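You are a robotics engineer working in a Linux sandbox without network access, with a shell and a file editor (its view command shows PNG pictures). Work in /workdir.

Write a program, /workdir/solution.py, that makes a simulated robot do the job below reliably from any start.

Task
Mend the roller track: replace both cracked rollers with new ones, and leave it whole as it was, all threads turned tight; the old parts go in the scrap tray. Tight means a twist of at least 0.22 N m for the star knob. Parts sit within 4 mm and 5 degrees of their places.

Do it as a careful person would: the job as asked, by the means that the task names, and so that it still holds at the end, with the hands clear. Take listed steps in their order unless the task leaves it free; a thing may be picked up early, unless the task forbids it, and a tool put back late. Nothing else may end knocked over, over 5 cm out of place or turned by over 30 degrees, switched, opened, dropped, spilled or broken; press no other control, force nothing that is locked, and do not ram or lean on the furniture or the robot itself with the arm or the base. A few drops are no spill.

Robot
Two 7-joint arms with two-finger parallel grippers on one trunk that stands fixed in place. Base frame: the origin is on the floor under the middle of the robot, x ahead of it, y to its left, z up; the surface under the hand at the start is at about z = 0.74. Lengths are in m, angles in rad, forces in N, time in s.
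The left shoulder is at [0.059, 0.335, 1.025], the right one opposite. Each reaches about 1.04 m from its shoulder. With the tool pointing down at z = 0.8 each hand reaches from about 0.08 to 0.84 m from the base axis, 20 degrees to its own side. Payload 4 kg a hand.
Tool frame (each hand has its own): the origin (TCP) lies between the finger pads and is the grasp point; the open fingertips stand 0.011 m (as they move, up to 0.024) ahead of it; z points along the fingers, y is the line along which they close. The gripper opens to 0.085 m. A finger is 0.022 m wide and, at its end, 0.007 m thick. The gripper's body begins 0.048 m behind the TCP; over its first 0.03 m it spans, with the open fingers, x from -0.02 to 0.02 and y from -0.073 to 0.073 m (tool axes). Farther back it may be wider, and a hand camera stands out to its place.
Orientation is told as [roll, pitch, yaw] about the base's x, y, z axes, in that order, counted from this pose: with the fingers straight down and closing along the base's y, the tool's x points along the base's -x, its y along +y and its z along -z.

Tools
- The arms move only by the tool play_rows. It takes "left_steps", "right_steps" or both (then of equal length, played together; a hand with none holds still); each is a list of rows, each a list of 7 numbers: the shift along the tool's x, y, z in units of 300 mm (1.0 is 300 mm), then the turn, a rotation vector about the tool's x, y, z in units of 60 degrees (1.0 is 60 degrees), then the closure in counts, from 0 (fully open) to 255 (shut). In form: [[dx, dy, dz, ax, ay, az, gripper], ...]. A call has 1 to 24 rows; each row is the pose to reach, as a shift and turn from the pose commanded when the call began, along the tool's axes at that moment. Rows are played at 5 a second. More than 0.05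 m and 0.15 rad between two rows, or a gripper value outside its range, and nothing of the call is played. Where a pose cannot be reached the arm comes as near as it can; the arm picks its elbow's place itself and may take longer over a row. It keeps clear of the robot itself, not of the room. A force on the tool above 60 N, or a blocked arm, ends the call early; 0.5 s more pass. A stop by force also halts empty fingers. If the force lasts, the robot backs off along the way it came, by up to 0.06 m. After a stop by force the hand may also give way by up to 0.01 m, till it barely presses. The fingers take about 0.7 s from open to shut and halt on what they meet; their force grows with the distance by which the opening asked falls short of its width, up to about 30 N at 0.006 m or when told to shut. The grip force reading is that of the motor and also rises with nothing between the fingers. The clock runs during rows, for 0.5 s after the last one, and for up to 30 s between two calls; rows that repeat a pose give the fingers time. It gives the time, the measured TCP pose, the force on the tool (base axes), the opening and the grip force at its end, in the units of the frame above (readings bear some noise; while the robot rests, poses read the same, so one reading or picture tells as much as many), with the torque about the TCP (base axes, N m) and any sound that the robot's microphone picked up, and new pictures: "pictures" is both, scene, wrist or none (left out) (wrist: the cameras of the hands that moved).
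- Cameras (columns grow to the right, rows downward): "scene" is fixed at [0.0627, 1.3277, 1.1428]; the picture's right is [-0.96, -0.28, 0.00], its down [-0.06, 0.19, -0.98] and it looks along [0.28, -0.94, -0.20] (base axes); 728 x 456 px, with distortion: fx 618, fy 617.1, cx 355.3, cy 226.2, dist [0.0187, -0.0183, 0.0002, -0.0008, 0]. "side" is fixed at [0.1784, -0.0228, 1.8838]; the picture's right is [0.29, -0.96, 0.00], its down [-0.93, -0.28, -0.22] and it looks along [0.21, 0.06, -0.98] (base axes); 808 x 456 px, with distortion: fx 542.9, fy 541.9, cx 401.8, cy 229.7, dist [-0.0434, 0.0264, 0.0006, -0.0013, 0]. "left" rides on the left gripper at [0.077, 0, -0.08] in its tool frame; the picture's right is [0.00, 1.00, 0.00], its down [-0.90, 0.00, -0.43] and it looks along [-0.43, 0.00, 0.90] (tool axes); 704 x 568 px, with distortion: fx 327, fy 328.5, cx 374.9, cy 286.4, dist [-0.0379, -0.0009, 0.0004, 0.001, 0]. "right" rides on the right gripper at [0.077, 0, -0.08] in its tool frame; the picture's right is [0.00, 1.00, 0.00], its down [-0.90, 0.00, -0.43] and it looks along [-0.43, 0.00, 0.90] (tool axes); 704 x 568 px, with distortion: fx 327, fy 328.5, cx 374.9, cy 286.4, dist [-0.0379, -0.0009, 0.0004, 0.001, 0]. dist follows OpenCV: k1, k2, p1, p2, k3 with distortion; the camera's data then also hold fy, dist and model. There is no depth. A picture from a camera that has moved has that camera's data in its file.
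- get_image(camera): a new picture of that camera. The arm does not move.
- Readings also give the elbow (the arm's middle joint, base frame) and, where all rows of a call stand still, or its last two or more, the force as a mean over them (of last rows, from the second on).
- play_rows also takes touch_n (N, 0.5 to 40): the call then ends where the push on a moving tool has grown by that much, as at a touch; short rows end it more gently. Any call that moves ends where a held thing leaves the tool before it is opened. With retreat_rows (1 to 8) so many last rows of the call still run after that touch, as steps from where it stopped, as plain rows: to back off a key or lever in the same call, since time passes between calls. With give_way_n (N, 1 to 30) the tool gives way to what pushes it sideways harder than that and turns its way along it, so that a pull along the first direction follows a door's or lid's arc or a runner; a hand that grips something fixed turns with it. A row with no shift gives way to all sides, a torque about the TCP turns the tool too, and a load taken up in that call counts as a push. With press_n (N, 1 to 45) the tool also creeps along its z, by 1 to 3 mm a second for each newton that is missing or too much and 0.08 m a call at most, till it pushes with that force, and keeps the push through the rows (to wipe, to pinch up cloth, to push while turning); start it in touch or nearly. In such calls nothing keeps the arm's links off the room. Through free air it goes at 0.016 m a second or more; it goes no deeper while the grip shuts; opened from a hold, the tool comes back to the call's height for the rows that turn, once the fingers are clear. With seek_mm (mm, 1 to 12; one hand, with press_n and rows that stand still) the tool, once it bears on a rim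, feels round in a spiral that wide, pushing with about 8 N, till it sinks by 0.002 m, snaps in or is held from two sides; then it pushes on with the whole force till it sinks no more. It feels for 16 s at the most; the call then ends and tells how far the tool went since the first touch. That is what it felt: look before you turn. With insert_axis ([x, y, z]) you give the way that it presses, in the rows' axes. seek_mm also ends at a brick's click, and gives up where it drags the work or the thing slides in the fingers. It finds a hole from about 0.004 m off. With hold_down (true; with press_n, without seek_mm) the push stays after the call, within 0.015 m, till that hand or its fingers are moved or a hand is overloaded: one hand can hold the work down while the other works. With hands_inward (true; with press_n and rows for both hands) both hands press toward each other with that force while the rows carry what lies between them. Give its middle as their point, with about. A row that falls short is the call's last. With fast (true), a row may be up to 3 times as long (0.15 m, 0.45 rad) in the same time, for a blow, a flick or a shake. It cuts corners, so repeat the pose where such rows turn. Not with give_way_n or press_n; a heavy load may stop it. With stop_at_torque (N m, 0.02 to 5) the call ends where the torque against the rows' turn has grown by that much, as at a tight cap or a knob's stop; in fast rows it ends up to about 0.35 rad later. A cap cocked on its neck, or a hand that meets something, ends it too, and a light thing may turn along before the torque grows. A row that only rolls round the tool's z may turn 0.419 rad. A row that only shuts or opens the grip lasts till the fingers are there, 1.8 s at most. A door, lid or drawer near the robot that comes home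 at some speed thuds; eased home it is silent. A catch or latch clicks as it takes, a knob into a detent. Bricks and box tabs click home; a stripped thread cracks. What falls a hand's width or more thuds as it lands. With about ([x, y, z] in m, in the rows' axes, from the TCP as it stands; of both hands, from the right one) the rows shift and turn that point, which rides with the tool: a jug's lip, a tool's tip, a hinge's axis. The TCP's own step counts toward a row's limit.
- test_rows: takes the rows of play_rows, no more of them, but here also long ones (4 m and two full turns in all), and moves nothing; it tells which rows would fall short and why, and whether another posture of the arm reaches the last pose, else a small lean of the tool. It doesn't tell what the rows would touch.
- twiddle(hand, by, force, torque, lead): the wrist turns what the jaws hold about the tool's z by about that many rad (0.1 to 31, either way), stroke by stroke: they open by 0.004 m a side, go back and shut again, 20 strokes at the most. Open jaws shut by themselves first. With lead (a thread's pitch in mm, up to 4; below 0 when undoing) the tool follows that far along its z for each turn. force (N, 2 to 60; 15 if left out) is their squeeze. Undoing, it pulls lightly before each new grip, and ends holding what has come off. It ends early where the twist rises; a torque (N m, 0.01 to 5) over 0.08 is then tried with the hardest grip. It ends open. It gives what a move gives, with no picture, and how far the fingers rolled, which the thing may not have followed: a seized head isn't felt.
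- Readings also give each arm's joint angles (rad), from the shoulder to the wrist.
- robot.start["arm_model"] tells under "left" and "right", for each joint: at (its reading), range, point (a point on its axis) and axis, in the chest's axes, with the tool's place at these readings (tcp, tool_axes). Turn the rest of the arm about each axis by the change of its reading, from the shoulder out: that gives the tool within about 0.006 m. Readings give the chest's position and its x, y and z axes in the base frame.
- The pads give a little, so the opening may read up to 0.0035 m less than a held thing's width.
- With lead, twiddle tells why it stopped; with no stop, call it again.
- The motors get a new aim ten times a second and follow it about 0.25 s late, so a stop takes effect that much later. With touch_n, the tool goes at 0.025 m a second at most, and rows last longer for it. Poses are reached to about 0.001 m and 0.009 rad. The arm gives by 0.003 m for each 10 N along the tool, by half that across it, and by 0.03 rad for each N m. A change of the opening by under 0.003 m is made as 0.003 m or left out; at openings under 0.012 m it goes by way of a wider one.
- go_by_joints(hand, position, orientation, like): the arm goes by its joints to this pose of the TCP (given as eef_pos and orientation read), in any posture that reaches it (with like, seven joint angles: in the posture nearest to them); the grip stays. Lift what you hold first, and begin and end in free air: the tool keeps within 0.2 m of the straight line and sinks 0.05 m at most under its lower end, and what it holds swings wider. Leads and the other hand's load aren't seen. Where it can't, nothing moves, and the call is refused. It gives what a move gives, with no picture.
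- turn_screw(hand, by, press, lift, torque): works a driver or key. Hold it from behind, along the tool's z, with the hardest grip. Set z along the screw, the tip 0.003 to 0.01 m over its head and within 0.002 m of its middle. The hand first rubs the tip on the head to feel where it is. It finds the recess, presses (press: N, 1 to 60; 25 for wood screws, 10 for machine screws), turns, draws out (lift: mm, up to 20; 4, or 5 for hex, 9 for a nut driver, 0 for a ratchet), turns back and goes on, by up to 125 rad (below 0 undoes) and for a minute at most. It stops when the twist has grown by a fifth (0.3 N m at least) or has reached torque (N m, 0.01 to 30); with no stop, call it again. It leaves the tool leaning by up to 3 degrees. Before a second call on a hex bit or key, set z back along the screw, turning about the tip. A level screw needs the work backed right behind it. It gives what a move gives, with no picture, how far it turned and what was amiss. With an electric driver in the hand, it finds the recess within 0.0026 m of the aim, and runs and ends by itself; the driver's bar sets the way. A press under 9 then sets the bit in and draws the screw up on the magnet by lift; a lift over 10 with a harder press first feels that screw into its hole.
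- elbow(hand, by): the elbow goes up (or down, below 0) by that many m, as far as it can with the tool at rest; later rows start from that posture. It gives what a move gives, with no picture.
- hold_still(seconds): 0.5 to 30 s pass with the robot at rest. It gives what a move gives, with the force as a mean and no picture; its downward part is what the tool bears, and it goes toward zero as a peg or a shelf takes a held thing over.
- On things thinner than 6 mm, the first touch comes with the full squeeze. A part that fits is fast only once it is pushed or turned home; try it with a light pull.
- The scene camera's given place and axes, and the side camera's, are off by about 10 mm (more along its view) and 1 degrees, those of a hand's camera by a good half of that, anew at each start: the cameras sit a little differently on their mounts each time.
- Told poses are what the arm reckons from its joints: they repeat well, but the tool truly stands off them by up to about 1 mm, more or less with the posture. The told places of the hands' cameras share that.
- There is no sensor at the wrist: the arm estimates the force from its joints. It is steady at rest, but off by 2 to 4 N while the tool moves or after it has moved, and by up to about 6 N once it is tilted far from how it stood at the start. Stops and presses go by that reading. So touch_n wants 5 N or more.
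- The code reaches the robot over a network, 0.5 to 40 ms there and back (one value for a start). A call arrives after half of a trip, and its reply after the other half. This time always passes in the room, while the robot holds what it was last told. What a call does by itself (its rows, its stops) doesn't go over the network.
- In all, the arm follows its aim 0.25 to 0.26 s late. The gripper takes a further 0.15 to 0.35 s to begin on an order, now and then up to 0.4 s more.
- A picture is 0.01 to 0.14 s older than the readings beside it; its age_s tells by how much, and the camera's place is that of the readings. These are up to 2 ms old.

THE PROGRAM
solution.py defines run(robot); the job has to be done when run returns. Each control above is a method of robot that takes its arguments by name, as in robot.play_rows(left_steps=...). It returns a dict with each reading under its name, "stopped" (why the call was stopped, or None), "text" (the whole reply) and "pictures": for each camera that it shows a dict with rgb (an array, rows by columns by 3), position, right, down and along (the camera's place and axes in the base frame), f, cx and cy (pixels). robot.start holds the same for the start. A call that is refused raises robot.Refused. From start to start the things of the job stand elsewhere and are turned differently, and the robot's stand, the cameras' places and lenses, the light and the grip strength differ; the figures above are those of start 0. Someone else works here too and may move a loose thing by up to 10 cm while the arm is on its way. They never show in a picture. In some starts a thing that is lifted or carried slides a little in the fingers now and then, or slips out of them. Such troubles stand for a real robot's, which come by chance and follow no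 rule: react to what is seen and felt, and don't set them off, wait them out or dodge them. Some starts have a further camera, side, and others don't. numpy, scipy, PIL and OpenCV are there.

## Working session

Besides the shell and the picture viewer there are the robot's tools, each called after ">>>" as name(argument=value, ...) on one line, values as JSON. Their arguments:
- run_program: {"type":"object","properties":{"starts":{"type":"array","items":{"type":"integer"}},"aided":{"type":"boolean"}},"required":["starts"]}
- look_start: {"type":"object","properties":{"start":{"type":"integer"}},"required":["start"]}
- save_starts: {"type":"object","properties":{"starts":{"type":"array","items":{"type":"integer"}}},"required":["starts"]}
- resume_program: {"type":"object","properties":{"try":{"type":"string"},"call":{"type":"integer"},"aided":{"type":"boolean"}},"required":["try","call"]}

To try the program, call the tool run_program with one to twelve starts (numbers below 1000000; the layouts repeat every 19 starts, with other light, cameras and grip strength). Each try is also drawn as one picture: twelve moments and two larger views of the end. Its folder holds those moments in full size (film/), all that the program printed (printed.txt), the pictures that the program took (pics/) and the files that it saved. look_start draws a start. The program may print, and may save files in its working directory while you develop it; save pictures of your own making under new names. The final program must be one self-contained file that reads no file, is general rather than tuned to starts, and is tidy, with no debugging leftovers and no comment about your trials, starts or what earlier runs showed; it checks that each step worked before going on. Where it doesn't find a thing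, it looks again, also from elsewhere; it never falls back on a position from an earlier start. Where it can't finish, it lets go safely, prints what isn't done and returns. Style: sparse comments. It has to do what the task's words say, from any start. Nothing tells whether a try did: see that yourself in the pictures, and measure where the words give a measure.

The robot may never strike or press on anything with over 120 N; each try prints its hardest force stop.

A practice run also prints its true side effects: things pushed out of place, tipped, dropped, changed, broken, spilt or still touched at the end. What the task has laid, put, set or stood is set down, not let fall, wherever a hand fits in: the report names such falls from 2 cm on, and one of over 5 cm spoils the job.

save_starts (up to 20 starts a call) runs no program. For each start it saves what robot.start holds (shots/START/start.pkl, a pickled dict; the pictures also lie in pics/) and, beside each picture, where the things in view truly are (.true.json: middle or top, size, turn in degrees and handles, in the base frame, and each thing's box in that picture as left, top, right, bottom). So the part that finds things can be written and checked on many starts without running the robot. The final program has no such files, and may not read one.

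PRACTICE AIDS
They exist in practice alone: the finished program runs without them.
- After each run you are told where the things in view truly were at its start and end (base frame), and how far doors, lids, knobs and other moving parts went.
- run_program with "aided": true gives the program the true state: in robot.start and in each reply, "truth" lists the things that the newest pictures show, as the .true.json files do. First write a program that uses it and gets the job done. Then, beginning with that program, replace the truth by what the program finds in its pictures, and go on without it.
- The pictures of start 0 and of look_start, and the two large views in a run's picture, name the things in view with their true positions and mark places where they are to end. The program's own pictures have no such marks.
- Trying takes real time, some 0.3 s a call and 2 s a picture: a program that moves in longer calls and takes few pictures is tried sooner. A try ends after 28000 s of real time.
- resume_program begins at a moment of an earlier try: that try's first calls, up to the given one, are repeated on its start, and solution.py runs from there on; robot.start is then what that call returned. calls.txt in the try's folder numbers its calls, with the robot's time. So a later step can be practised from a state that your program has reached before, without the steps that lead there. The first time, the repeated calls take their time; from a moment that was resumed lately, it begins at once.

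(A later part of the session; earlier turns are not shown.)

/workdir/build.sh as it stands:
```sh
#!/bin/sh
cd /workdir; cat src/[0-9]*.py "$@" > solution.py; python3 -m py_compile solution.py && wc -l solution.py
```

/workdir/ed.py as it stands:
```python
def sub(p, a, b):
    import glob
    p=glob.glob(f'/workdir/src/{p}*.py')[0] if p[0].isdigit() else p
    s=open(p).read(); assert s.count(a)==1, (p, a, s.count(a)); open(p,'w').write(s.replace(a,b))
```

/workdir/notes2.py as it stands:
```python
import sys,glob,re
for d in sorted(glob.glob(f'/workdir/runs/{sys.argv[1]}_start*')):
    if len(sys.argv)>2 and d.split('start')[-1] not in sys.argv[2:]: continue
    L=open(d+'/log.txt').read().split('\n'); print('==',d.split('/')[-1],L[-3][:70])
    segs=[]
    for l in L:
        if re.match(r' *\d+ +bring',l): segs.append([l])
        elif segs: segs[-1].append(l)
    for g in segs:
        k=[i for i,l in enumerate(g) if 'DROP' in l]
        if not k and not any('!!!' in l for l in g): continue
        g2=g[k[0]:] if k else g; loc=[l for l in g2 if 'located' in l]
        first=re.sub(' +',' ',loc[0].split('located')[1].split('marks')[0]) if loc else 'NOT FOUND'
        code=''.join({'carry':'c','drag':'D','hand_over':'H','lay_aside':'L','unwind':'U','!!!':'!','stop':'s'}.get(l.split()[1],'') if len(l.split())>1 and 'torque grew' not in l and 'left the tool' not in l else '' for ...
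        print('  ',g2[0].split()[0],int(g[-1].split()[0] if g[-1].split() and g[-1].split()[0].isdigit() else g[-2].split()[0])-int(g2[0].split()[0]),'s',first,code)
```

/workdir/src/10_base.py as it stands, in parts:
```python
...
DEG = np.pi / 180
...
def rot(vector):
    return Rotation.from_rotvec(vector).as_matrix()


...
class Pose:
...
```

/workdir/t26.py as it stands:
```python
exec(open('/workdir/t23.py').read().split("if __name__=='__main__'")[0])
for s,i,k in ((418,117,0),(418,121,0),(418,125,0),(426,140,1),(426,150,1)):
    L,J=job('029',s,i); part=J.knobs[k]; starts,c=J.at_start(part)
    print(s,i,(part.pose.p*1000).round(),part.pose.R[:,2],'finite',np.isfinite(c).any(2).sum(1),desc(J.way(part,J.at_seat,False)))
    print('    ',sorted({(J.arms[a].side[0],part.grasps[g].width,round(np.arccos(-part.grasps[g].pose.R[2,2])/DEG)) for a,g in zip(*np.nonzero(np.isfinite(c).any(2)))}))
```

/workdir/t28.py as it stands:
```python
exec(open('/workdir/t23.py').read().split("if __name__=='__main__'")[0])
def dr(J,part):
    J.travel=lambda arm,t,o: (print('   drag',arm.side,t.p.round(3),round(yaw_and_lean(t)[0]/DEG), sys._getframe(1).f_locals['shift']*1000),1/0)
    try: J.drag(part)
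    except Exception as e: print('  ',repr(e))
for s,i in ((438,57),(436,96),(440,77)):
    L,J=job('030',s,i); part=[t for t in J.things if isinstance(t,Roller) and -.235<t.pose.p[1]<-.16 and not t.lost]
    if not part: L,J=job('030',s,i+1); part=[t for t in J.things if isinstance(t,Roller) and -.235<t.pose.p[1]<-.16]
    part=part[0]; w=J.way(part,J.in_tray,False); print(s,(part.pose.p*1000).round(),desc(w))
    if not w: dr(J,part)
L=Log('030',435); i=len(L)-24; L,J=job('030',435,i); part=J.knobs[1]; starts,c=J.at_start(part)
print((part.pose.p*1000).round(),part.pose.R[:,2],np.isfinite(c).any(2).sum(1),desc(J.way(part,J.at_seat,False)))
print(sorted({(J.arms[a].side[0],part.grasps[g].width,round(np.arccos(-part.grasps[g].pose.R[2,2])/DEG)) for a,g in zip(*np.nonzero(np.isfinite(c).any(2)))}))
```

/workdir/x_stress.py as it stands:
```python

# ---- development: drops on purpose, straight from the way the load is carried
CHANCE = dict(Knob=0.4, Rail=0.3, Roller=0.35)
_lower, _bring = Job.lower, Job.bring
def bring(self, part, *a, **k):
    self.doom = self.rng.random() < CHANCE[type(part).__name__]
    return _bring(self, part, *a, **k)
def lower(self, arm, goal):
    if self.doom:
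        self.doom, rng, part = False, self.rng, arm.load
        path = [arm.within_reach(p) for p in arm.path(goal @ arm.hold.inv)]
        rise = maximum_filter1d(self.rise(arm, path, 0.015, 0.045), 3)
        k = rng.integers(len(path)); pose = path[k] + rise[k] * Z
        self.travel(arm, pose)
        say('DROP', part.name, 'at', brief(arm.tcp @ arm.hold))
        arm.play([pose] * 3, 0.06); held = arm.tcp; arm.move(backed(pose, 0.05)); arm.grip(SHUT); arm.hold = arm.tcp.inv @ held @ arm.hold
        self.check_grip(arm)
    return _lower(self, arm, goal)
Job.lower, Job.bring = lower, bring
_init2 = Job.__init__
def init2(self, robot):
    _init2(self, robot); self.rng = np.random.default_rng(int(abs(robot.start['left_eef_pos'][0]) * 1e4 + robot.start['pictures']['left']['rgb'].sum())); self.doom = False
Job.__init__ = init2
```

```bash
cd /workdir && export OMP_NUM_THREADS=1; cat > e.py <<'E'
from ed import sub
sub('60', "        tilts = [0] + [t for t in (62, 75, 88) if not part.length and part.pose.R[2, 2] < np.cos((t + 18) * DEG)]\n",
 "        tilts = [t for t in (0, 62, 75, 88, 180) if t * DEG < (0 if part.length else tilt(part.pose)) + 0.2]\n")
sub('60', '''        tilt = np.arccos(np.clip([pose.R[2, 2] for pose in poses], -1, 1))
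        return poses, cost + cramp + np.where(tilt > 0.1, 6 * tilt, np.minimum((cost + onward[..., None]).min((0, 1)), 20))
''', '''        tilts = np.array([tilt(pose) for pose in poses])
        righting = 6 * tilts + 25 * (tilts > tilt(part.pose) - 0.3)
        return poses, cost + cramp + np.where(tilts > 0.1, righting, np.minimum((cost + onward[..., None]).min((0, 1)), 20))
''')
sub('10', '''    return Pose(p, rot(yaw * Z))
''', '''    return Pose(p, rot(yaw * Z))


def tilt(pose):
    return np.arccos(np.clip(pose.R[2, 2], -1, 1))
''')
E
python3 e.py; python3 t28.py | tail -2; python3 t26.py | grep -v "^   "; ./build.sh tail.py x_stress.py
```

```text
[ 337. -445.   15.] [-0.02 -0.03 -1.  ] [ 0 16] r w 0.019 glean 180 lean 2/0 to [ 0.22 -0.46] tilt 180
[('r', 0.019, 150), ('r', 0.019, 180)]
418 117 [  43. -428.   20.] [ 0.23 -0.97 -0.01] finite [ 0 32] r w 0.04 glean 90 lean 1/28 to [ 0.04 -0.48] tilt 62
418 121 [  19. -487.   20.] [ 0.23 -0.97 -0.  ] finite [ 0 22] r w 0.04 glean 90 lean 0/28 to [ 0.02 -0.48] tilt 62
418 125 [  62. -484.   20.] [ 0.14 -0.99 -0.  ] finite [ 0 33] r w 0.04 glean 90 lean 1/28 to [ 0.06 -0.48] tilt 62
426 140 [ 162. -111.   20.] [-0.37  0.93  0.01] finite [0 0] None
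426 150 [151. -17.  20.] [-0.37  0.93  0.01] finite [0 0] None
1494 solution.py
```

>>> run_program(starts=[431,435,436,438,440,442,443,444], aided=true)

```text
start 431: the program ran to its end; ended at 2031 s after 1325 calls; force stops 0; side effects: none; picture: runs/031_start431/film.png
truly, at the start (base frame, m): roller middle [0.495, 0.16, 0.782], turned -90.0 degrees; roller middle [0.389, 0.406, 0.755], turned 58.0 degrees; roller middle [0.495, 0.056, 0.782], turned -90.0 degrees; roller middle [0.495, 0.004, 0.782], turned -90.0 degrees; roller middle [0.422, 0.258, 0.766], turned -93.0 degrees; roller middle [0.495, -0.1, 0.782], turned -90.0 degrees; guide rail middle [0.395, 0.03, 0.805], turned -90.0 degrees; guide rail middle [0.595, 0.03, 0.805], turned -90.0 degrees; star knob middle [0.395, 0.03, 0.832], turned -90.0 degrees; star knob middle [0.595, 0.03, 0.832], turned -90.0 degrees; cracked roller middle [0.495, 0.108, 0.782], turned -90.0 degrees; cracked roller middle [0.495, -0.048, 0.782], turned -90.0 degrees; track scrap top [0.495, -0.28, 0.744], turned -90.0 degrees; roller cradle middle [0.424, 0.29, 0.756], turned -93.0 degrees; scrap tray middle [0.495, -0.28, 0.757], turned -90.0 degrees; leaflet middle [0.801, -0.048, 0.873], turned -88.0 degrees
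truly, at the end (base frame, m): roller middle [0.495, 0.161, 0.782], turned 90.0 degrees; roller middle [0.495, 0.108, 0.782], turned 90.0 degrees; roller middle [0.496, 0.056, 0.782], turned -90.0 degrees; roller middle [0.495, 0.004, 0.782], turned -90.0 degrees; roller middle [0.496, -0.048, 0.782], turned -90.0 degrees; roller middle [0.495, -0.1, 0.782], turned -90.0 degrees; guide rail middle [0.395, 0.031, 0.805], turned -90.0 degrees; guide rail middle [0.595, 0.031, 0.805], turned -90.0 degrees; star knob middle [0.395, 0.03, 0.832], turned 83.0 degrees; star knob middle [0.595, 0.03, 0.832], turned 79.0 degrees; cracked roller middle [0.495, -0.256, 0.759], turned -90.0 degrees; cracked roller middle [0.495, -0.304, 0.759], turned -90.0 degrees; track scrap top [0.495, -0.28, 0.744], turned -90.0 degrees; scrap tray middle [0.495, -0.28, 0.757], turned -90.0 degrees; roller cradle middle [0.424, 0.29, 0.756], turned -93.0 degrees

start 435: the program ran to its end; ended at 1826 s after 1186 calls; force stops 0; side effects: none; picture: runs/031_start435/film.png
truly, at the start (base frame, m): roller middle [0.395, 0.11, 0.782], turned -90.0 degrees; roller middle [0.488, 0.375, 0.76], turned -51.0 degrees; roller middle [0.395, 0.006, 0.782], turned -90.0 degrees; roller middle [0.395, -0.046, 0.782], turned -90.0 degrees; roller middle [0.499, 0.235, 0.758], turned -99.0 degrees; roller middle [0.395, -0.15, 0.782], turned -90.0 degrees; guide rail middle [0.295, -0.02, 0.805], turned -90.0 degrees; guide rail middle [0.495, -0.02, 0.805], turned -90.0 degrees; star knob middle [0.295, -0.02, 0.832], turned -90.0 degrees; star knob middle [0.495, -0.02, 0.832], turned -90.0 degrees; cracked roller middle [0.395, 0.058, 0.782], turned -90.0 degrees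; cracked roller middle [0.395, -0.098, 0.782], turned -90.0 degrees; track scrap top [0.395, -0.33, 0.744], turned -90.0 degrees; roller cradle middle [0.466, 0.312, 0.756], turned -77.0 degrees; scrap tray middle [0.395, -0.33, 0.757], turned -90.0 degrees; leaflet middle [0.694, -0.042, 0.873], turned -88.0 degrees
truly, at the end (base frame, m): roller middle [0.395, 0.11, 0.782], turned -90.0 degrees; roller middle [0.396, -0.098, 0.782], turned -90.0 degrees; roller middle [0.395, 0.006, 0.782], turned -90.0 degrees; roller middle [0.394, -0.046, 0.782], turned -90.0 degrees; roller middle [0.394, 0.058, 0.782], turned 90.0 degrees; roller middle [0.395, -0.15, 0.782], turned -90.0 degrees; guide rail middle [0.295, -0.02, 0.805], turned -90.0 degrees; guide rail middle [0.495, -0.02, 0.805], turned -90.0 degrees; star knob middle [0.295, -0.02, 0.832], turned 97.0 degrees; star knob middle [0.495, -0.02, 0.832], turned 19.0 degrees; cracked roller middle [0.407, -0.323, 0.759], turned -90.0 degrees; cracked roller middle [0.407, -0.356, 0.759], turned -90.0 degrees; track scrap top [0.396, -0.332, 0.744], turned -90.0 degrees; roller cradle middle [0.466, 0.313, 0.756], turned -78.0 degrees; scrap tray middle [0.396, -0.332, 0.757], turned -90.0 degrees

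start 436: the program ran to its end; ended at 2217 s after 1533 calls; force stops 0; side effects: none; picture: runs/031_start436/film.png
truly, at the start (base frame, m): roller middle [0.395, 0.16, 0.782], turned -90.0 degrees; roller middle [0.46, 0.32, 0.766], turned -88.0 degrees; roller middle [0.395, 0.056, 0.782], turned -90.0 degrees; roller middle [0.395, 0.004, 0.782], turned -90.0 degrees; roller middle [0.432, 0.427, 0.755], turned 81.0 degrees; roller middle [0.395, -0.1, 0.782], turned -90.0 degrees; guide rail middle [0.295, 0.03, 0.805], turned -90.0 degrees; guide rail middle [0.495, 0.03, 0.805], turned -90.0 degrees; star knob middle [0.295, 0.03, 0.832], turned -90.0 degrees; star knob middle [0.495, 0.03, 0.832], turned -90.0 degrees; cracked roller middle [0.395, 0.108, 0.782], turned -90.0 degrees; cracked roller middle [0.395, -0.048, 0.782], turned -90.0 degrees; track scrap top [0.395, -0.28, 0.744], turned -90.0 degrees; roller cradle middle [0.461, 0.288, 0.756], turned -88.0 degrees; scrap tray middle [0.395, -0.28, 0.757], turned -90.0 degrees; leaflet middle [0.719, 0.107, 0.873], turned -79.0 degrees
truly, at the end (base frame, m): roller middle [0.395, 0.161, 0.782], turned -90.0 degrees; roller middle [0.396, -0.048, 0.782], turned 90.0 degrees; roller middle [0.395, 0.056, 0.782], turned 90.0 degrees; roller middle [0.395, 0.004, 0.782], turned -90.0 degrees; roller middle [0.395, 0.108, 0.782], turned 90.0 degrees; roller middle [0.395, -0.1, 0.782], turned -90.0 degrees; guide rail middle [0.295, 0.03, 0.805], turned -90.0 degrees; guide rail middle [0.495, 0.03, 0.805], turned -90.0 degrees; star knob middle [0.295, 0.03, 0.832], turned 87.0 degrees; star knob middle [0.495, 0.03, 0.832], turned 135.0 degrees; cracked roller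 middle [0.406, -0.305, 0.759], turned -90.0 degrees; cracked roller middle [0.396, -0.256, 0.759], turned -90.0 degrees; track scrap top [0.395, -0.281, 0.744], turned -90.0 degrees; scrap tray middle [0.395, -0.281, 0.757], turned -90.0 degrees; roller cradle middle [0.461, 0.288, 0.756], turned -88.0 degrees

start 438: the program ran to its end; ended at 1741 s after 1146 calls; force stops 0; side effects: none; picture: runs/031_start438/film.png
truly, at the start (base frame, m): roller middle [0.395, 0.11, 0.782], turned -90.0 degrees; roller middle [0.39, 0.407, 0.755], turned 56.0 degrees; roller middle [0.395, 0.006, 0.782], turned -90.0 degrees; roller middle [0.395, -0.046, 0.782], turned -90.0 degrees; roller middle [0.376, 0.246, 0.766], turned -91.0 degrees; roller middle [0.395, -0.15, 0.782], turned -90.0 degrees; guide rail middle [0.295, -0.02, 0.805], turned -90.0 degrees; guide rail middle [0.495, -0.02, 0.805], turned -90.0 degrees; star knob middle [0.295, -0.02, 0.832], turned -90.0 degrees; star knob middle [0.495, -0.02, 0.832], turned -90.0 degrees; cracked roller middle [0.395, 0.058, 0.782], turned -90.0 degrees; cracked roller middle [0.395, -0.098, 0.782], turned -90.0 degrees; track scrap top [0.395, -0.33, 0.744], turned -90.0 degrees; roller cradle middle [0.377, 0.278, 0.756], turned -91.0 degrees; scrap tray middle [0.395, -0.33, 0.757], turned -90.0 degrees; leaflet middle [0.721, -0.104, 0.873], turned -80.0 degrees
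truly, at the end (base frame, m): roller middle [0.395, 0.11, 0.782], turned -90.0 degrees; roller middle [0.394, 0.058, 0.782], turned 90.0 degrees; roller middle [0.395, 0.006, 0.782], turned -90.0 degrees; roller middle [0.395, -0.046, 0.782], turned -90.0 degrees; roller middle [0.394, -0.098, 0.782], turned -90.0 degrees; roller middle [0.395, -0.15, 0.782], turned -90.0 degrees; guide rail middle [0.295, -0.021, 0.805], turned -90.0 degrees; guide rail middle [0.496, -0.019, 0.805], turned -90.0 degrees; star knob middle [0.295, -0.02, 0.832], turned 69.0 degrees; star knob middle [0.495, -0.02, 0.832], turned 73.0 degrees; cracked roller middle [0.407, -0.306, 0.759], turned -91.0 degrees; cracked roller middle [0.407, -0.359, 0.759], turned -90.0 degrees; track scrap top [0.395, -0.331, 0.744], turned -90.0 degrees; scrap tray middle [0.395, -0.331, 0.757], turned -90.0 degrees; roller cradle middle [0.377, 0.278, 0.756], turned -91.0 degrees

start 440: the program ran to its end; ended at 1576 s after 979 calls; force stops 0; side effects: none; picture: runs/031_start440/film.png
truly, at the start (base frame, m): roller middle [0.545, 0.16, 0.782], turned -90.0 degrees; roller middle [0.613, 0.415, 0.755], turned 90.0 degrees; roller middle [0.545, 0.056, 0.782], turned -90.0 degrees; roller middle [0.545, 0.004, 0.782], turned -90.0 degrees; roller middle [0.691, 0.176, 0.755], turned -177.0 degrees; roller middle [0.545, -0.1, 0.782], turned -90.0 degrees; guide rail middle [0.445, 0.03, 0.805], turned -90.0 degrees; guide rail middle [0.645, 0.03, 0.805], turned -90.0 degrees; star knob middle [0.445, 0.03, 0.832], turned -90.0 degrees; star knob middle [0.645, 0.03, 0.832], turned -90.0 degrees; cracked roller middle [0.545, 0.108, 0.782], turned -90.0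 degrees; cracked roller middle [0.545, -0.048, 0.782], turned -90.0 degrees; track scrap top [0.545, -0.28, 0.744], turned -90.0 degrees; scrap tray middle [0.545, -0.28, 0.757], turned -90.0 degrees; roller cradle middle [0.545, 0.33, 0.756], turned -90.0 degrees; leaflet middle [0.858, -0.005, 0.873], turned -84.0 degrees
truly, at the end (base frame, m): roller middle [0.545, 0.16, 0.782], turned -90.0 degrees; roller middle [0.545, 0.108, 0.782], turned -90.0 degrees; roller middle [0.545, 0.056, 0.782], turned -90.0 degrees; roller middle [0.545, 0.004, 0.782], turned -90.0 degrees; roller middle [0.545, -0.049, 0.782], turned -90.0 degrees; roller middle [0.545, -0.1, 0.782], turned -90.0 degrees; guide rail middle [0.445, 0.03, 0.805], turned -90.0 degrees; guide rail middle [0.645, 0.03, 0.805], turned -90.0 degrees; star knob middle [0.445, 0.03, 0.832], turned 87.0 degrees; star knob middle [0.645, 0.03, 0.832], turned -104.0 degrees; cracked roller middle [0.546, -0.256, 0.759], turned -90.0 degrees; cracked roller middle [0.546, -0.303, 0.759], turned -90.0 degrees; track scrap top [0.545, -0.28, 0.744], turned -90.0 degrees; scrap tray middle [0.545, -0.28, 0.757], turned -90.0 degrees; roller cradle middle [0.545, 0.33, 0.756], turned -90.0 degrees

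start 442: the program ran to its end; ended at 1665 s after 1051 calls; force stops 0; side effects: none; picture: runs/031_start442/film.png
truly, at the start (base frame, m): roller middle [0.545, 0.06, 0.782], turned -90.0 degrees; roller middle [0.535, 0.351, 0.758], turned -114.0 degrees; roller middle [0.545, -0.044, 0.782], turned -90.0 degrees; roller middle [0.545, -0.096, 0.782], turned -90.0 degrees; roller middle [0.575, 0.214, 0.766], turned -66.0 degrees; roller middle [0.545, -0.2, 0.782], turned -90.0 degrees; guide rail middle [0.445, -0.07, 0.805], turned -90.0 degrees; guide rail middle [0.645, -0.07, 0.805], turned -90.0 degrees; star knob middle [0.445, -0.07, 0.832], turned -90.0 degrees; star knob middle [0.645, -0.07, 0.832], turned -90.0 degrees; cracked roller middle [0.545, 0.008, 0.782], turned -90.0 degrees; cracked roller middle [0.545, -0.148, 0.782], turned -90.0 degrees; track scrap top [0.545, -0.38, 0.744], turned -90.0 degrees; roller cradle middle [0.562, 0.243, 0.756], turned -66.0 degrees; scrap tray middle [0.545, -0.38, 0.757], turned -90.0 degrees
truly, at the end (base frame, m): roller middle [0.545, 0.06, 0.782], turned -90.0 degrees; roller middle [0.545, 0.009, 0.782], turned -90.0 degrees; roller middle [0.545, -0.044, 0.782], turned -90.0 degrees; roller middle [0.545, -0.096, 0.782], turned -90.0 degrees; roller middle [0.545, -0.148, 0.782], turned -90.0 degrees; roller middle [0.545, -0.2, 0.782], turned -90.0 degrees; guide rail middle [0.445, -0.07, 0.805], turned -90.0 degrees; guide rail middle [0.646, -0.07, 0.805], turned -90.0 degrees; star knob middle [0.445, -0.07, 0.832], turned 112.0 degrees; star knob middle [0.645, -0.07, 0.832], turned -175.0 degrees; cracked roller middle [0.545, -0.355, 0.759], turned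 -90.0 degrees; cracked roller middle [0.546, -0.404, 0.759], turned -90.0 degrees; track scrap top [0.545, -0.38, 0.744], turned -90.0 degrees; roller cradle middle [0.562, 0.247, 0.756], turned -68.0 degrees; scrap tray middle [0.545, -0.38, 0.757], turned -90.0 degrees

start 443: the program ran to its end; ended at 2152 s after 1280 calls; force stops 0; side effects: none; picture: runs/031_start443/film.png
truly, at the start (base frame, m): roller middle [0.495, 0.11, 0.782], turned -90.0 degrees; roller middle [0.564, 0.404, 0.758], turned -33.0 degrees; roller middle [0.495, 0.006, 0.782], turned -90.0 degrees; roller middle [0.495, -0.046, 0.782], turned -90.0 degrees; roller middle [0.477, 0.179, 0.755], turned -86.0 degrees; roller middle [0.495, -0.15, 0.782], turned -90.0 degrees; guide rail middle [0.395, -0.02, 0.805], turned -90.0 degrees; guide rail middle [0.595, -0.02, 0.805], turned -90.0 degrees; star knob middle [0.395, -0.02, 0.832], turned -90.0 degrees; star knob middle [0.595, -0.02, 0.832], turned -90.0 degrees; cracked roller middle [0.495, 0.058, 0.782], turned -90.0 degrees; cracked roller middle [0.495, -0.098, 0.782], turned -90.0 degrees; track scrap top [0.495, -0.33, 0.744], turned -90.0 degrees; scrap tray middle [0.495, -0.33, 0.757], turned -90.0 degrees; roller cradle middle [0.525, 0.302, 0.756], turned -92.0 degrees
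truly, at the end (base frame, m): roller middle [0.495, 0.11, 0.782], turned -90.0 degrees; roller middle [0.495, 0.058, 0.782], turned -90.0 degrees; roller middle [0.495, 0.006, 0.782], turned -90.0 degrees; roller middle [0.495, -0.046, 0.782], turned -90.0 degrees; roller middle [0.495, -0.097, 0.782], turned 90.0 degrees; roller middle [0.495, -0.149, 0.782], turned -90.0 degrees; guide rail middle [0.394, -0.02, 0.805], turned -90.0 degrees; guide rail middle [0.595, -0.02, 0.805], turned -90.0 degrees; star knob middle [0.395, -0.02, 0.832], turned 88.0 degrees; star knob middle [0.595, -0.02, 0.832], turned -44.0 degrees; cracked roller middle [0.484, -0.335, 0.759], turned 88.0 degrees; cracked roller middle [0.495, -0.375, 0.759], turned -90.0 degrees; track scrap top [0.495, -0.336, 0.744], turned -92.0 degrees; scrap tray middle [0.495, -0.336, 0.757], turned -92.0 degrees; roller cradle middle [0.525, 0.302, 0.756], turned -92.0 degrees

start 444: the program ran to its end; ended at 1707 s after 1082 calls; force stops 0; side effects: track scrap was pushed out of place; picture: runs/031_start444/film.png
truly, at the start (base frame, m): roller middle [0.395, 0.11, 0.782], turned -90.0 degrees; roller middle [0.437, 0.385, 0.758], turned 173.0 degrees; roller middle [0.395, 0.006, 0.782], turned -90.0 degrees; roller middle [0.395, -0.046, 0.782], turned -90.0 degrees; roller middle [0.388, 0.243, 0.766], turned -108.0 degrees; roller middle [0.395, -0.15, 0.782], turned -90.0 degrees; guide rail middle [0.295, -0.02, 0.805], turned -90.0 degrees; guide rail middle [0.495, -0.02, 0.805], turned -90.0 degrees; star knob middle [0.295, -0.02, 0.832], turned -90.0 degrees; star knob middle [0.495, -0.02, 0.832], turned -90.0 degrees; cracked roller middle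 [0.395, 0.058, 0.782], turned -90.0 degrees; cracked roller middle [0.395, -0.098, 0.782], turned -90.0 degrees; track scrap top [0.395, -0.33, 0.744], turned -90.0 degrees; roller cradle middle [0.398, 0.273, 0.756], turned -108.0 degrees; scrap tray middle [0.395, -0.33, 0.757], turned -90.0 degrees; leaflet middle [0.678, -0.114, 0.873], turned -82.0 degrees
truly, at the end (base frame, m): roller middle [0.395, 0.11, 0.782], turned -90.0 degrees; roller middle [0.394, 0.058, 0.782], turned -90.0 degrees; roller middle [0.395, 0.006, 0.782], turned -90.0 degrees; roller middle [0.395, -0.046, 0.782], turned -90.0 degrees; roller middle [0.394, -0.098, 0.782], turned -90.0 degrees; roller middle [0.395, -0.15, 0.782], turned -90.0 degrees; guide rail middle [0.296, -0.02, 0.805], turned -90.0 degrees; guide rail middle [0.495, -0.02, 0.805], turned -90.0 degrees; star knob middle [0.295, -0.02, 0.832], turned 100.0 degrees; star knob middle [0.495, -0.02, 0.832], turned -159.0 degrees; cracked roller middle [0.402, -0.305, 0.755], turned 90.0 degrees; cracked roller middle [0.44, -0.441, 0.759], turned 90.0 degrees; track scrap top [0.428, -0.39, 0.744], turned -90.0 degrees; scrap tray middle [0.428, -0.39, 0.757], turned -90.0 degrees; roller cradle middle [0.398, 0.276, 0.756], turned -107.0 degrees
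```

```bash
cd /workdir; python3 notes2.py 031 | cut -c1-120; awk '/bring <cracked/{f=1} f' runs/031_start444/log.txt | grep -n "fixture\|DROP\|drag\|!!!\|located <cracked\|carry <cracked\|stop \|bring\|hand_over" | sed -E 's/ +/ /g' | cut -c1-150 | head -48
```

```text
== 031_start431  2027    located <star knob [100   0  91] yaw -41.3 tilt 1.1> marks [0
   265 41 s  <star knob [ 205 -400 15] yaw -61.2 tilt 1.0>  !
   510 25 s  <rail [123 353 11] yaw 159.3 tilt 90.2>  !
   568 80 s  <rail [-38 184 61] yaw 117.1 tilt 9.6>  !c
   676 62 s  <cracked roller [ -1 -334 20] yaw 0.1 tilt 0.1>  !c
   762 85 s  <cracked roller [ 0 78 42] yaw -0.1 tilt 0.0>  !c
   868 58 s  <new roller [-46 88 47] yaw -33.8 tilt 22.7>  !c
   926 83 s  <new roller [-106 376 15] yaw -31.7 tilt 0.0>  c!c
   1044 62 s  <roller [ 1 25 42] yaw -0.2 tilt 0.2>  !c
   1144 67 s  <rail [ -6 220 45] yaw 145.8 tilt 10.0>  !c
   1577 454 s  <star knob [ 156 -284 15] yaw -51.4 tilt 177.9>  !ccccc
== 031_start435  1822    located <star knob [100   0  91] yaw -41.5 tilt 0.7> marks [0
   246 77 s  <star knob [ 158 -234 21] yaw -150.6 tilt 90.6>  !D
   621 104 s  <cracked roller [ 6 -220 15] yaw -0.0 tilt 0.0>  !Dc
   800 73 s  <new roller [-14 88 41] yaw 7.7 tilt 18.0>  !c
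   897 61 s  <new roller [ 32 201 43] yaw -32.8 tilt 19.0>  !c
   1057 325 s  <rail [ 88 -247 46] yaw 60.2 tilt 85.1>  !H!LHLc
== 031_start436  2213    located <star knob [100   0  91] yaw -44.6 tilt 0.5> marks [0
   282 72 s  <star knob [ 177 -297 15] yaw -64.2 tilt 0.9>  !
   650 64 s  <cracked roller [ 7 -208 15] yaw -0.7 tilt 0.3>  !c
   787 75 s  <new roller [29 86 45] yaw 26.8 tilt 20.0>  !c
   1332 885 s  <star knob [ 155 -304 15] yaw -85.2 tilt 177.8>  !c!ccccccccccccccccc
== 031_start438  1736    located <star knob [100   1  92] yaw -46.8 tilt 2.1> marks [0
   567 64 s  <cracked roller [ 6 -338 19] yaw 0.4 tilt 0.1>  !c
   845 74 s  <rail [ 105 -501 13] yaw -0.4 tilt 0.2>  c!c
   1137 604 s  <star knob [ 166 -376 16] yaw -57.5 tilt 177.5>  !cccc!cccc
== 031_start440  1571    located <star knob [100   0  91] yaw -103.8 tilt 0.5> marks [
   269 39 s  <star knob [-44 280 19] yaw -47.3 tilt 0.5>  !
   573 24 s  <rail [ 51 468 13] yaw 167.4 tilt 0.3>  !
   784 70 s  <new roller [ 9 325 33] yaw -15.3 tilt 8.8>  !c
   1189 387 s  <star knob [ 6 183 19] yaw -44.7 tilt 165.8>  !ccc
== 031_start442  1661    located <star knob [100   0  92] yaw -55.2 tilt 1.6> marks [0
   411 168 s  <star knob [ -25 -104 55] yaw -169.6 tilt 125.3>  !c
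   622 72 s  <rail [100 0 65] yaw 89.9 tilt 0.2>  !c
   772 64 s  <cracked roller [ 1 -336 19] yaw -0.0 tilt 0.3>  !c
   957 99 s  <new roller [ -5 186 15] yaw -8.8 tilt 0.1>  !c!c
   1448 217 s  <star knob [ 98 -15 91] yaw -97.4 tilt 0.8>  !c
== 031_start443  2148    located <star knob [100   0  92] yaw -43.7 tilt 2.1> marks [0
   254 93 s  <star knob [ -15 -209 17] yaw -109.7 tilt 61.5>  !
   555 124 s  <rail [169 -81 11] yaw 79.1 tilt 89.7>  !HL
   715 109 s  <rail [ 74 -362 46] yaw 44.9 tilt 89.3>  !HL
   852 67 s  <cracked roller [ 0 -78 42] yaw -0.1 tilt 0.1>  !c
   996 75 s  <new roller [-11 90 61] yaw 8.6 tilt 2.9>  !c
   1170 78 s  <rail [186 385 37] yaw 30.0 tilt 45.8>  !c
   1329 228 s  <star knob [-107 -200 15] yaw -52.7 tilt 1.3>  !c
   1641 511 s  <star knob [ -31 -273 27] yaw 8.8 tilt 133.3>  !c!cccc
== 031_start444  1703    located <star knob [100   0  92] yaw -39.1 tilt 1.4> marks [0
   409 94 s  <star knob [ 111 -218 15] yaw -71.6 tilt 1.0>  !c
   532 72 s  <rail [100 0 65] yaw 89.9 tilt 2.2>  !c
   735 131 s  <cracked roller [ 1 -227 16] yaw 0.6 tilt 0.2>  !Dc
   936 61 s  <new roller [ 3 202 15] yaw -6.9 tilt 0.4>  !c
   1325 382 s  <star knob [ 157 -245 20] yaw 15.8 tilt 89.3>  !Dcc
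1: 658 bring <cracked roller [ 0 -78 42] yaw 0.0 tilt 0.0> 
2: 668 located <cracked roller [ 0 -78 42] yaw 0.0 tilt 0.0> marks [0.96, 0.95] err [ 0.2 -0.2 0.3] true yaw -90.0 tilt 0 picture 60
3: 668 carry <cracked roller [ 0 -78 42] yaw 0.0 tilt 0.0> right w 0.0292 off [ 0. 0. -10.] lean 0/0 to [ 0.01 -0.34 0.02] final True
6: 704 located <cracked roller [ 12 -335 19] yaw -179.9 tilt 0.2> marks [0.96, 0.97] err [ 0.4 0.1 -0. ] true yaw -90.0 tilt 0 picture 64
7: 709 fixture <Tray [ 0 -310 0] yaw 0.1> True
8: 709 bring <cracked roller [ 0 78 42] yaw 0.0 tilt 0.0> 
9: 717 located <cracked roller [ 0 78 42] yaw -0.0 tilt 0.0> marks [0.96, 0.95] err [-0. -0. 0.3] true yaw -90.0 tilt 0 picture 68
10: 717 carry <cracked roller [ 0 78 42] yaw -0.0 tilt 0.0> right w 0.0292 off [ 0. 0. -10.] lean 0/0 to [ 0.01 -0.29 0.02] final True
12: 735 DROP cracked roller at [ 7 -174 79]
13: 741 !!! seat Retry it slipped out picture 69
17: 766 located <cracked roller [ 1 -227 16] yaw 0.6 tilt 0.2> marks [0.73, 0.97] err [ 0.1 -0.3 0.5] true yaw 91.0 tilt 163 picture 75
18: 766 drag <cracked roller [ 1 -227 16] yaw 0.6 tilt 0.2>
22: 803 located <cracked roller [ -25 -230 15] yaw 0.5 tilt 0.3> marks [0.5, 0.98] err [ 0.1 -0.8 -0.1] true yaw 91.0 tilt 158 picture 81
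23: 803 carry <cracked roller [ -25 -230 15] yaw 0.5 tilt 0.3> right w 0.0292 off [ 0. 0. -10.] lean 0/0 to [ 0.01 -0.29 0.02] final True
29: 858 located <cracked roller [ 45 -421 20] yaw -0.1 tilt 0.2> marks [0.98, 0.58] err [0.4 0.1 0.5] true yaw 90.0 tilt 109 picture 89
30: 866 fixture <Tray [ 36 -369 0] yaw -0.3> True
31: 866 bring <new roller [ -6 263 26] yaw -18.3 tilt 0.1> 
37: 911 bring <new roller [ 43 405 18] yaw 83.1 tilt 1.8> 
41: 936 DROP new roller at [ 12 159 87]
42: 942 !!! seat Retry it slipped out picture 100
50: 997 bring <roller [ 0 -130 42] yaw 0.0 tilt 0.0> 
52: 1002 bring <roller [ 0 -26 42] yaw 0.0 tilt 0.0> 
54: 1007 bring <roller [ 0 26 42] yaw 0.0 tilt 0.0> 
56: 1012 bring <roller [ 0 130 42] yaw 0.0 tilt 0.0> 
58: 1018 bring <rail [225 460 13] yaw 149.7 tilt 0.2> 
64: 1066 bring <rail [ 105 -500 13] yaw 0.2 tilt 0.7> 
70: 1117 bring <star knob [ 286 -400 15] yaw 119.6 tilt 1.0> 
75: 1272 stop right screw star knobstar knob stopped in row 20 (right hand): the torque grew by the amount asked; the commanded pose is at [-0.099 -0.
78: 1300 bring <star knob [ 205 -400 15] yaw 120.0 tilt 0.5> 
82: 1325 DROP star knob at [ 177 -290 102]
83: 1331 !!! seat Retry it slipped out picture 137
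87: 1365 drag <star knob [ 157 -245 20] yaw 15.8 tilt 89.3>
98: 1564 stop right screw star knobstar knob stopped in row 8 (right hand): the torque grew by the amount asked; the commanded pose is at [ 0.099 -0.0
100: 1674 stop right screw star knobstar knob stopped in row 24 (right hand): the torque grew by the amount asked; the commanded pose is at [0.1 0.001
```

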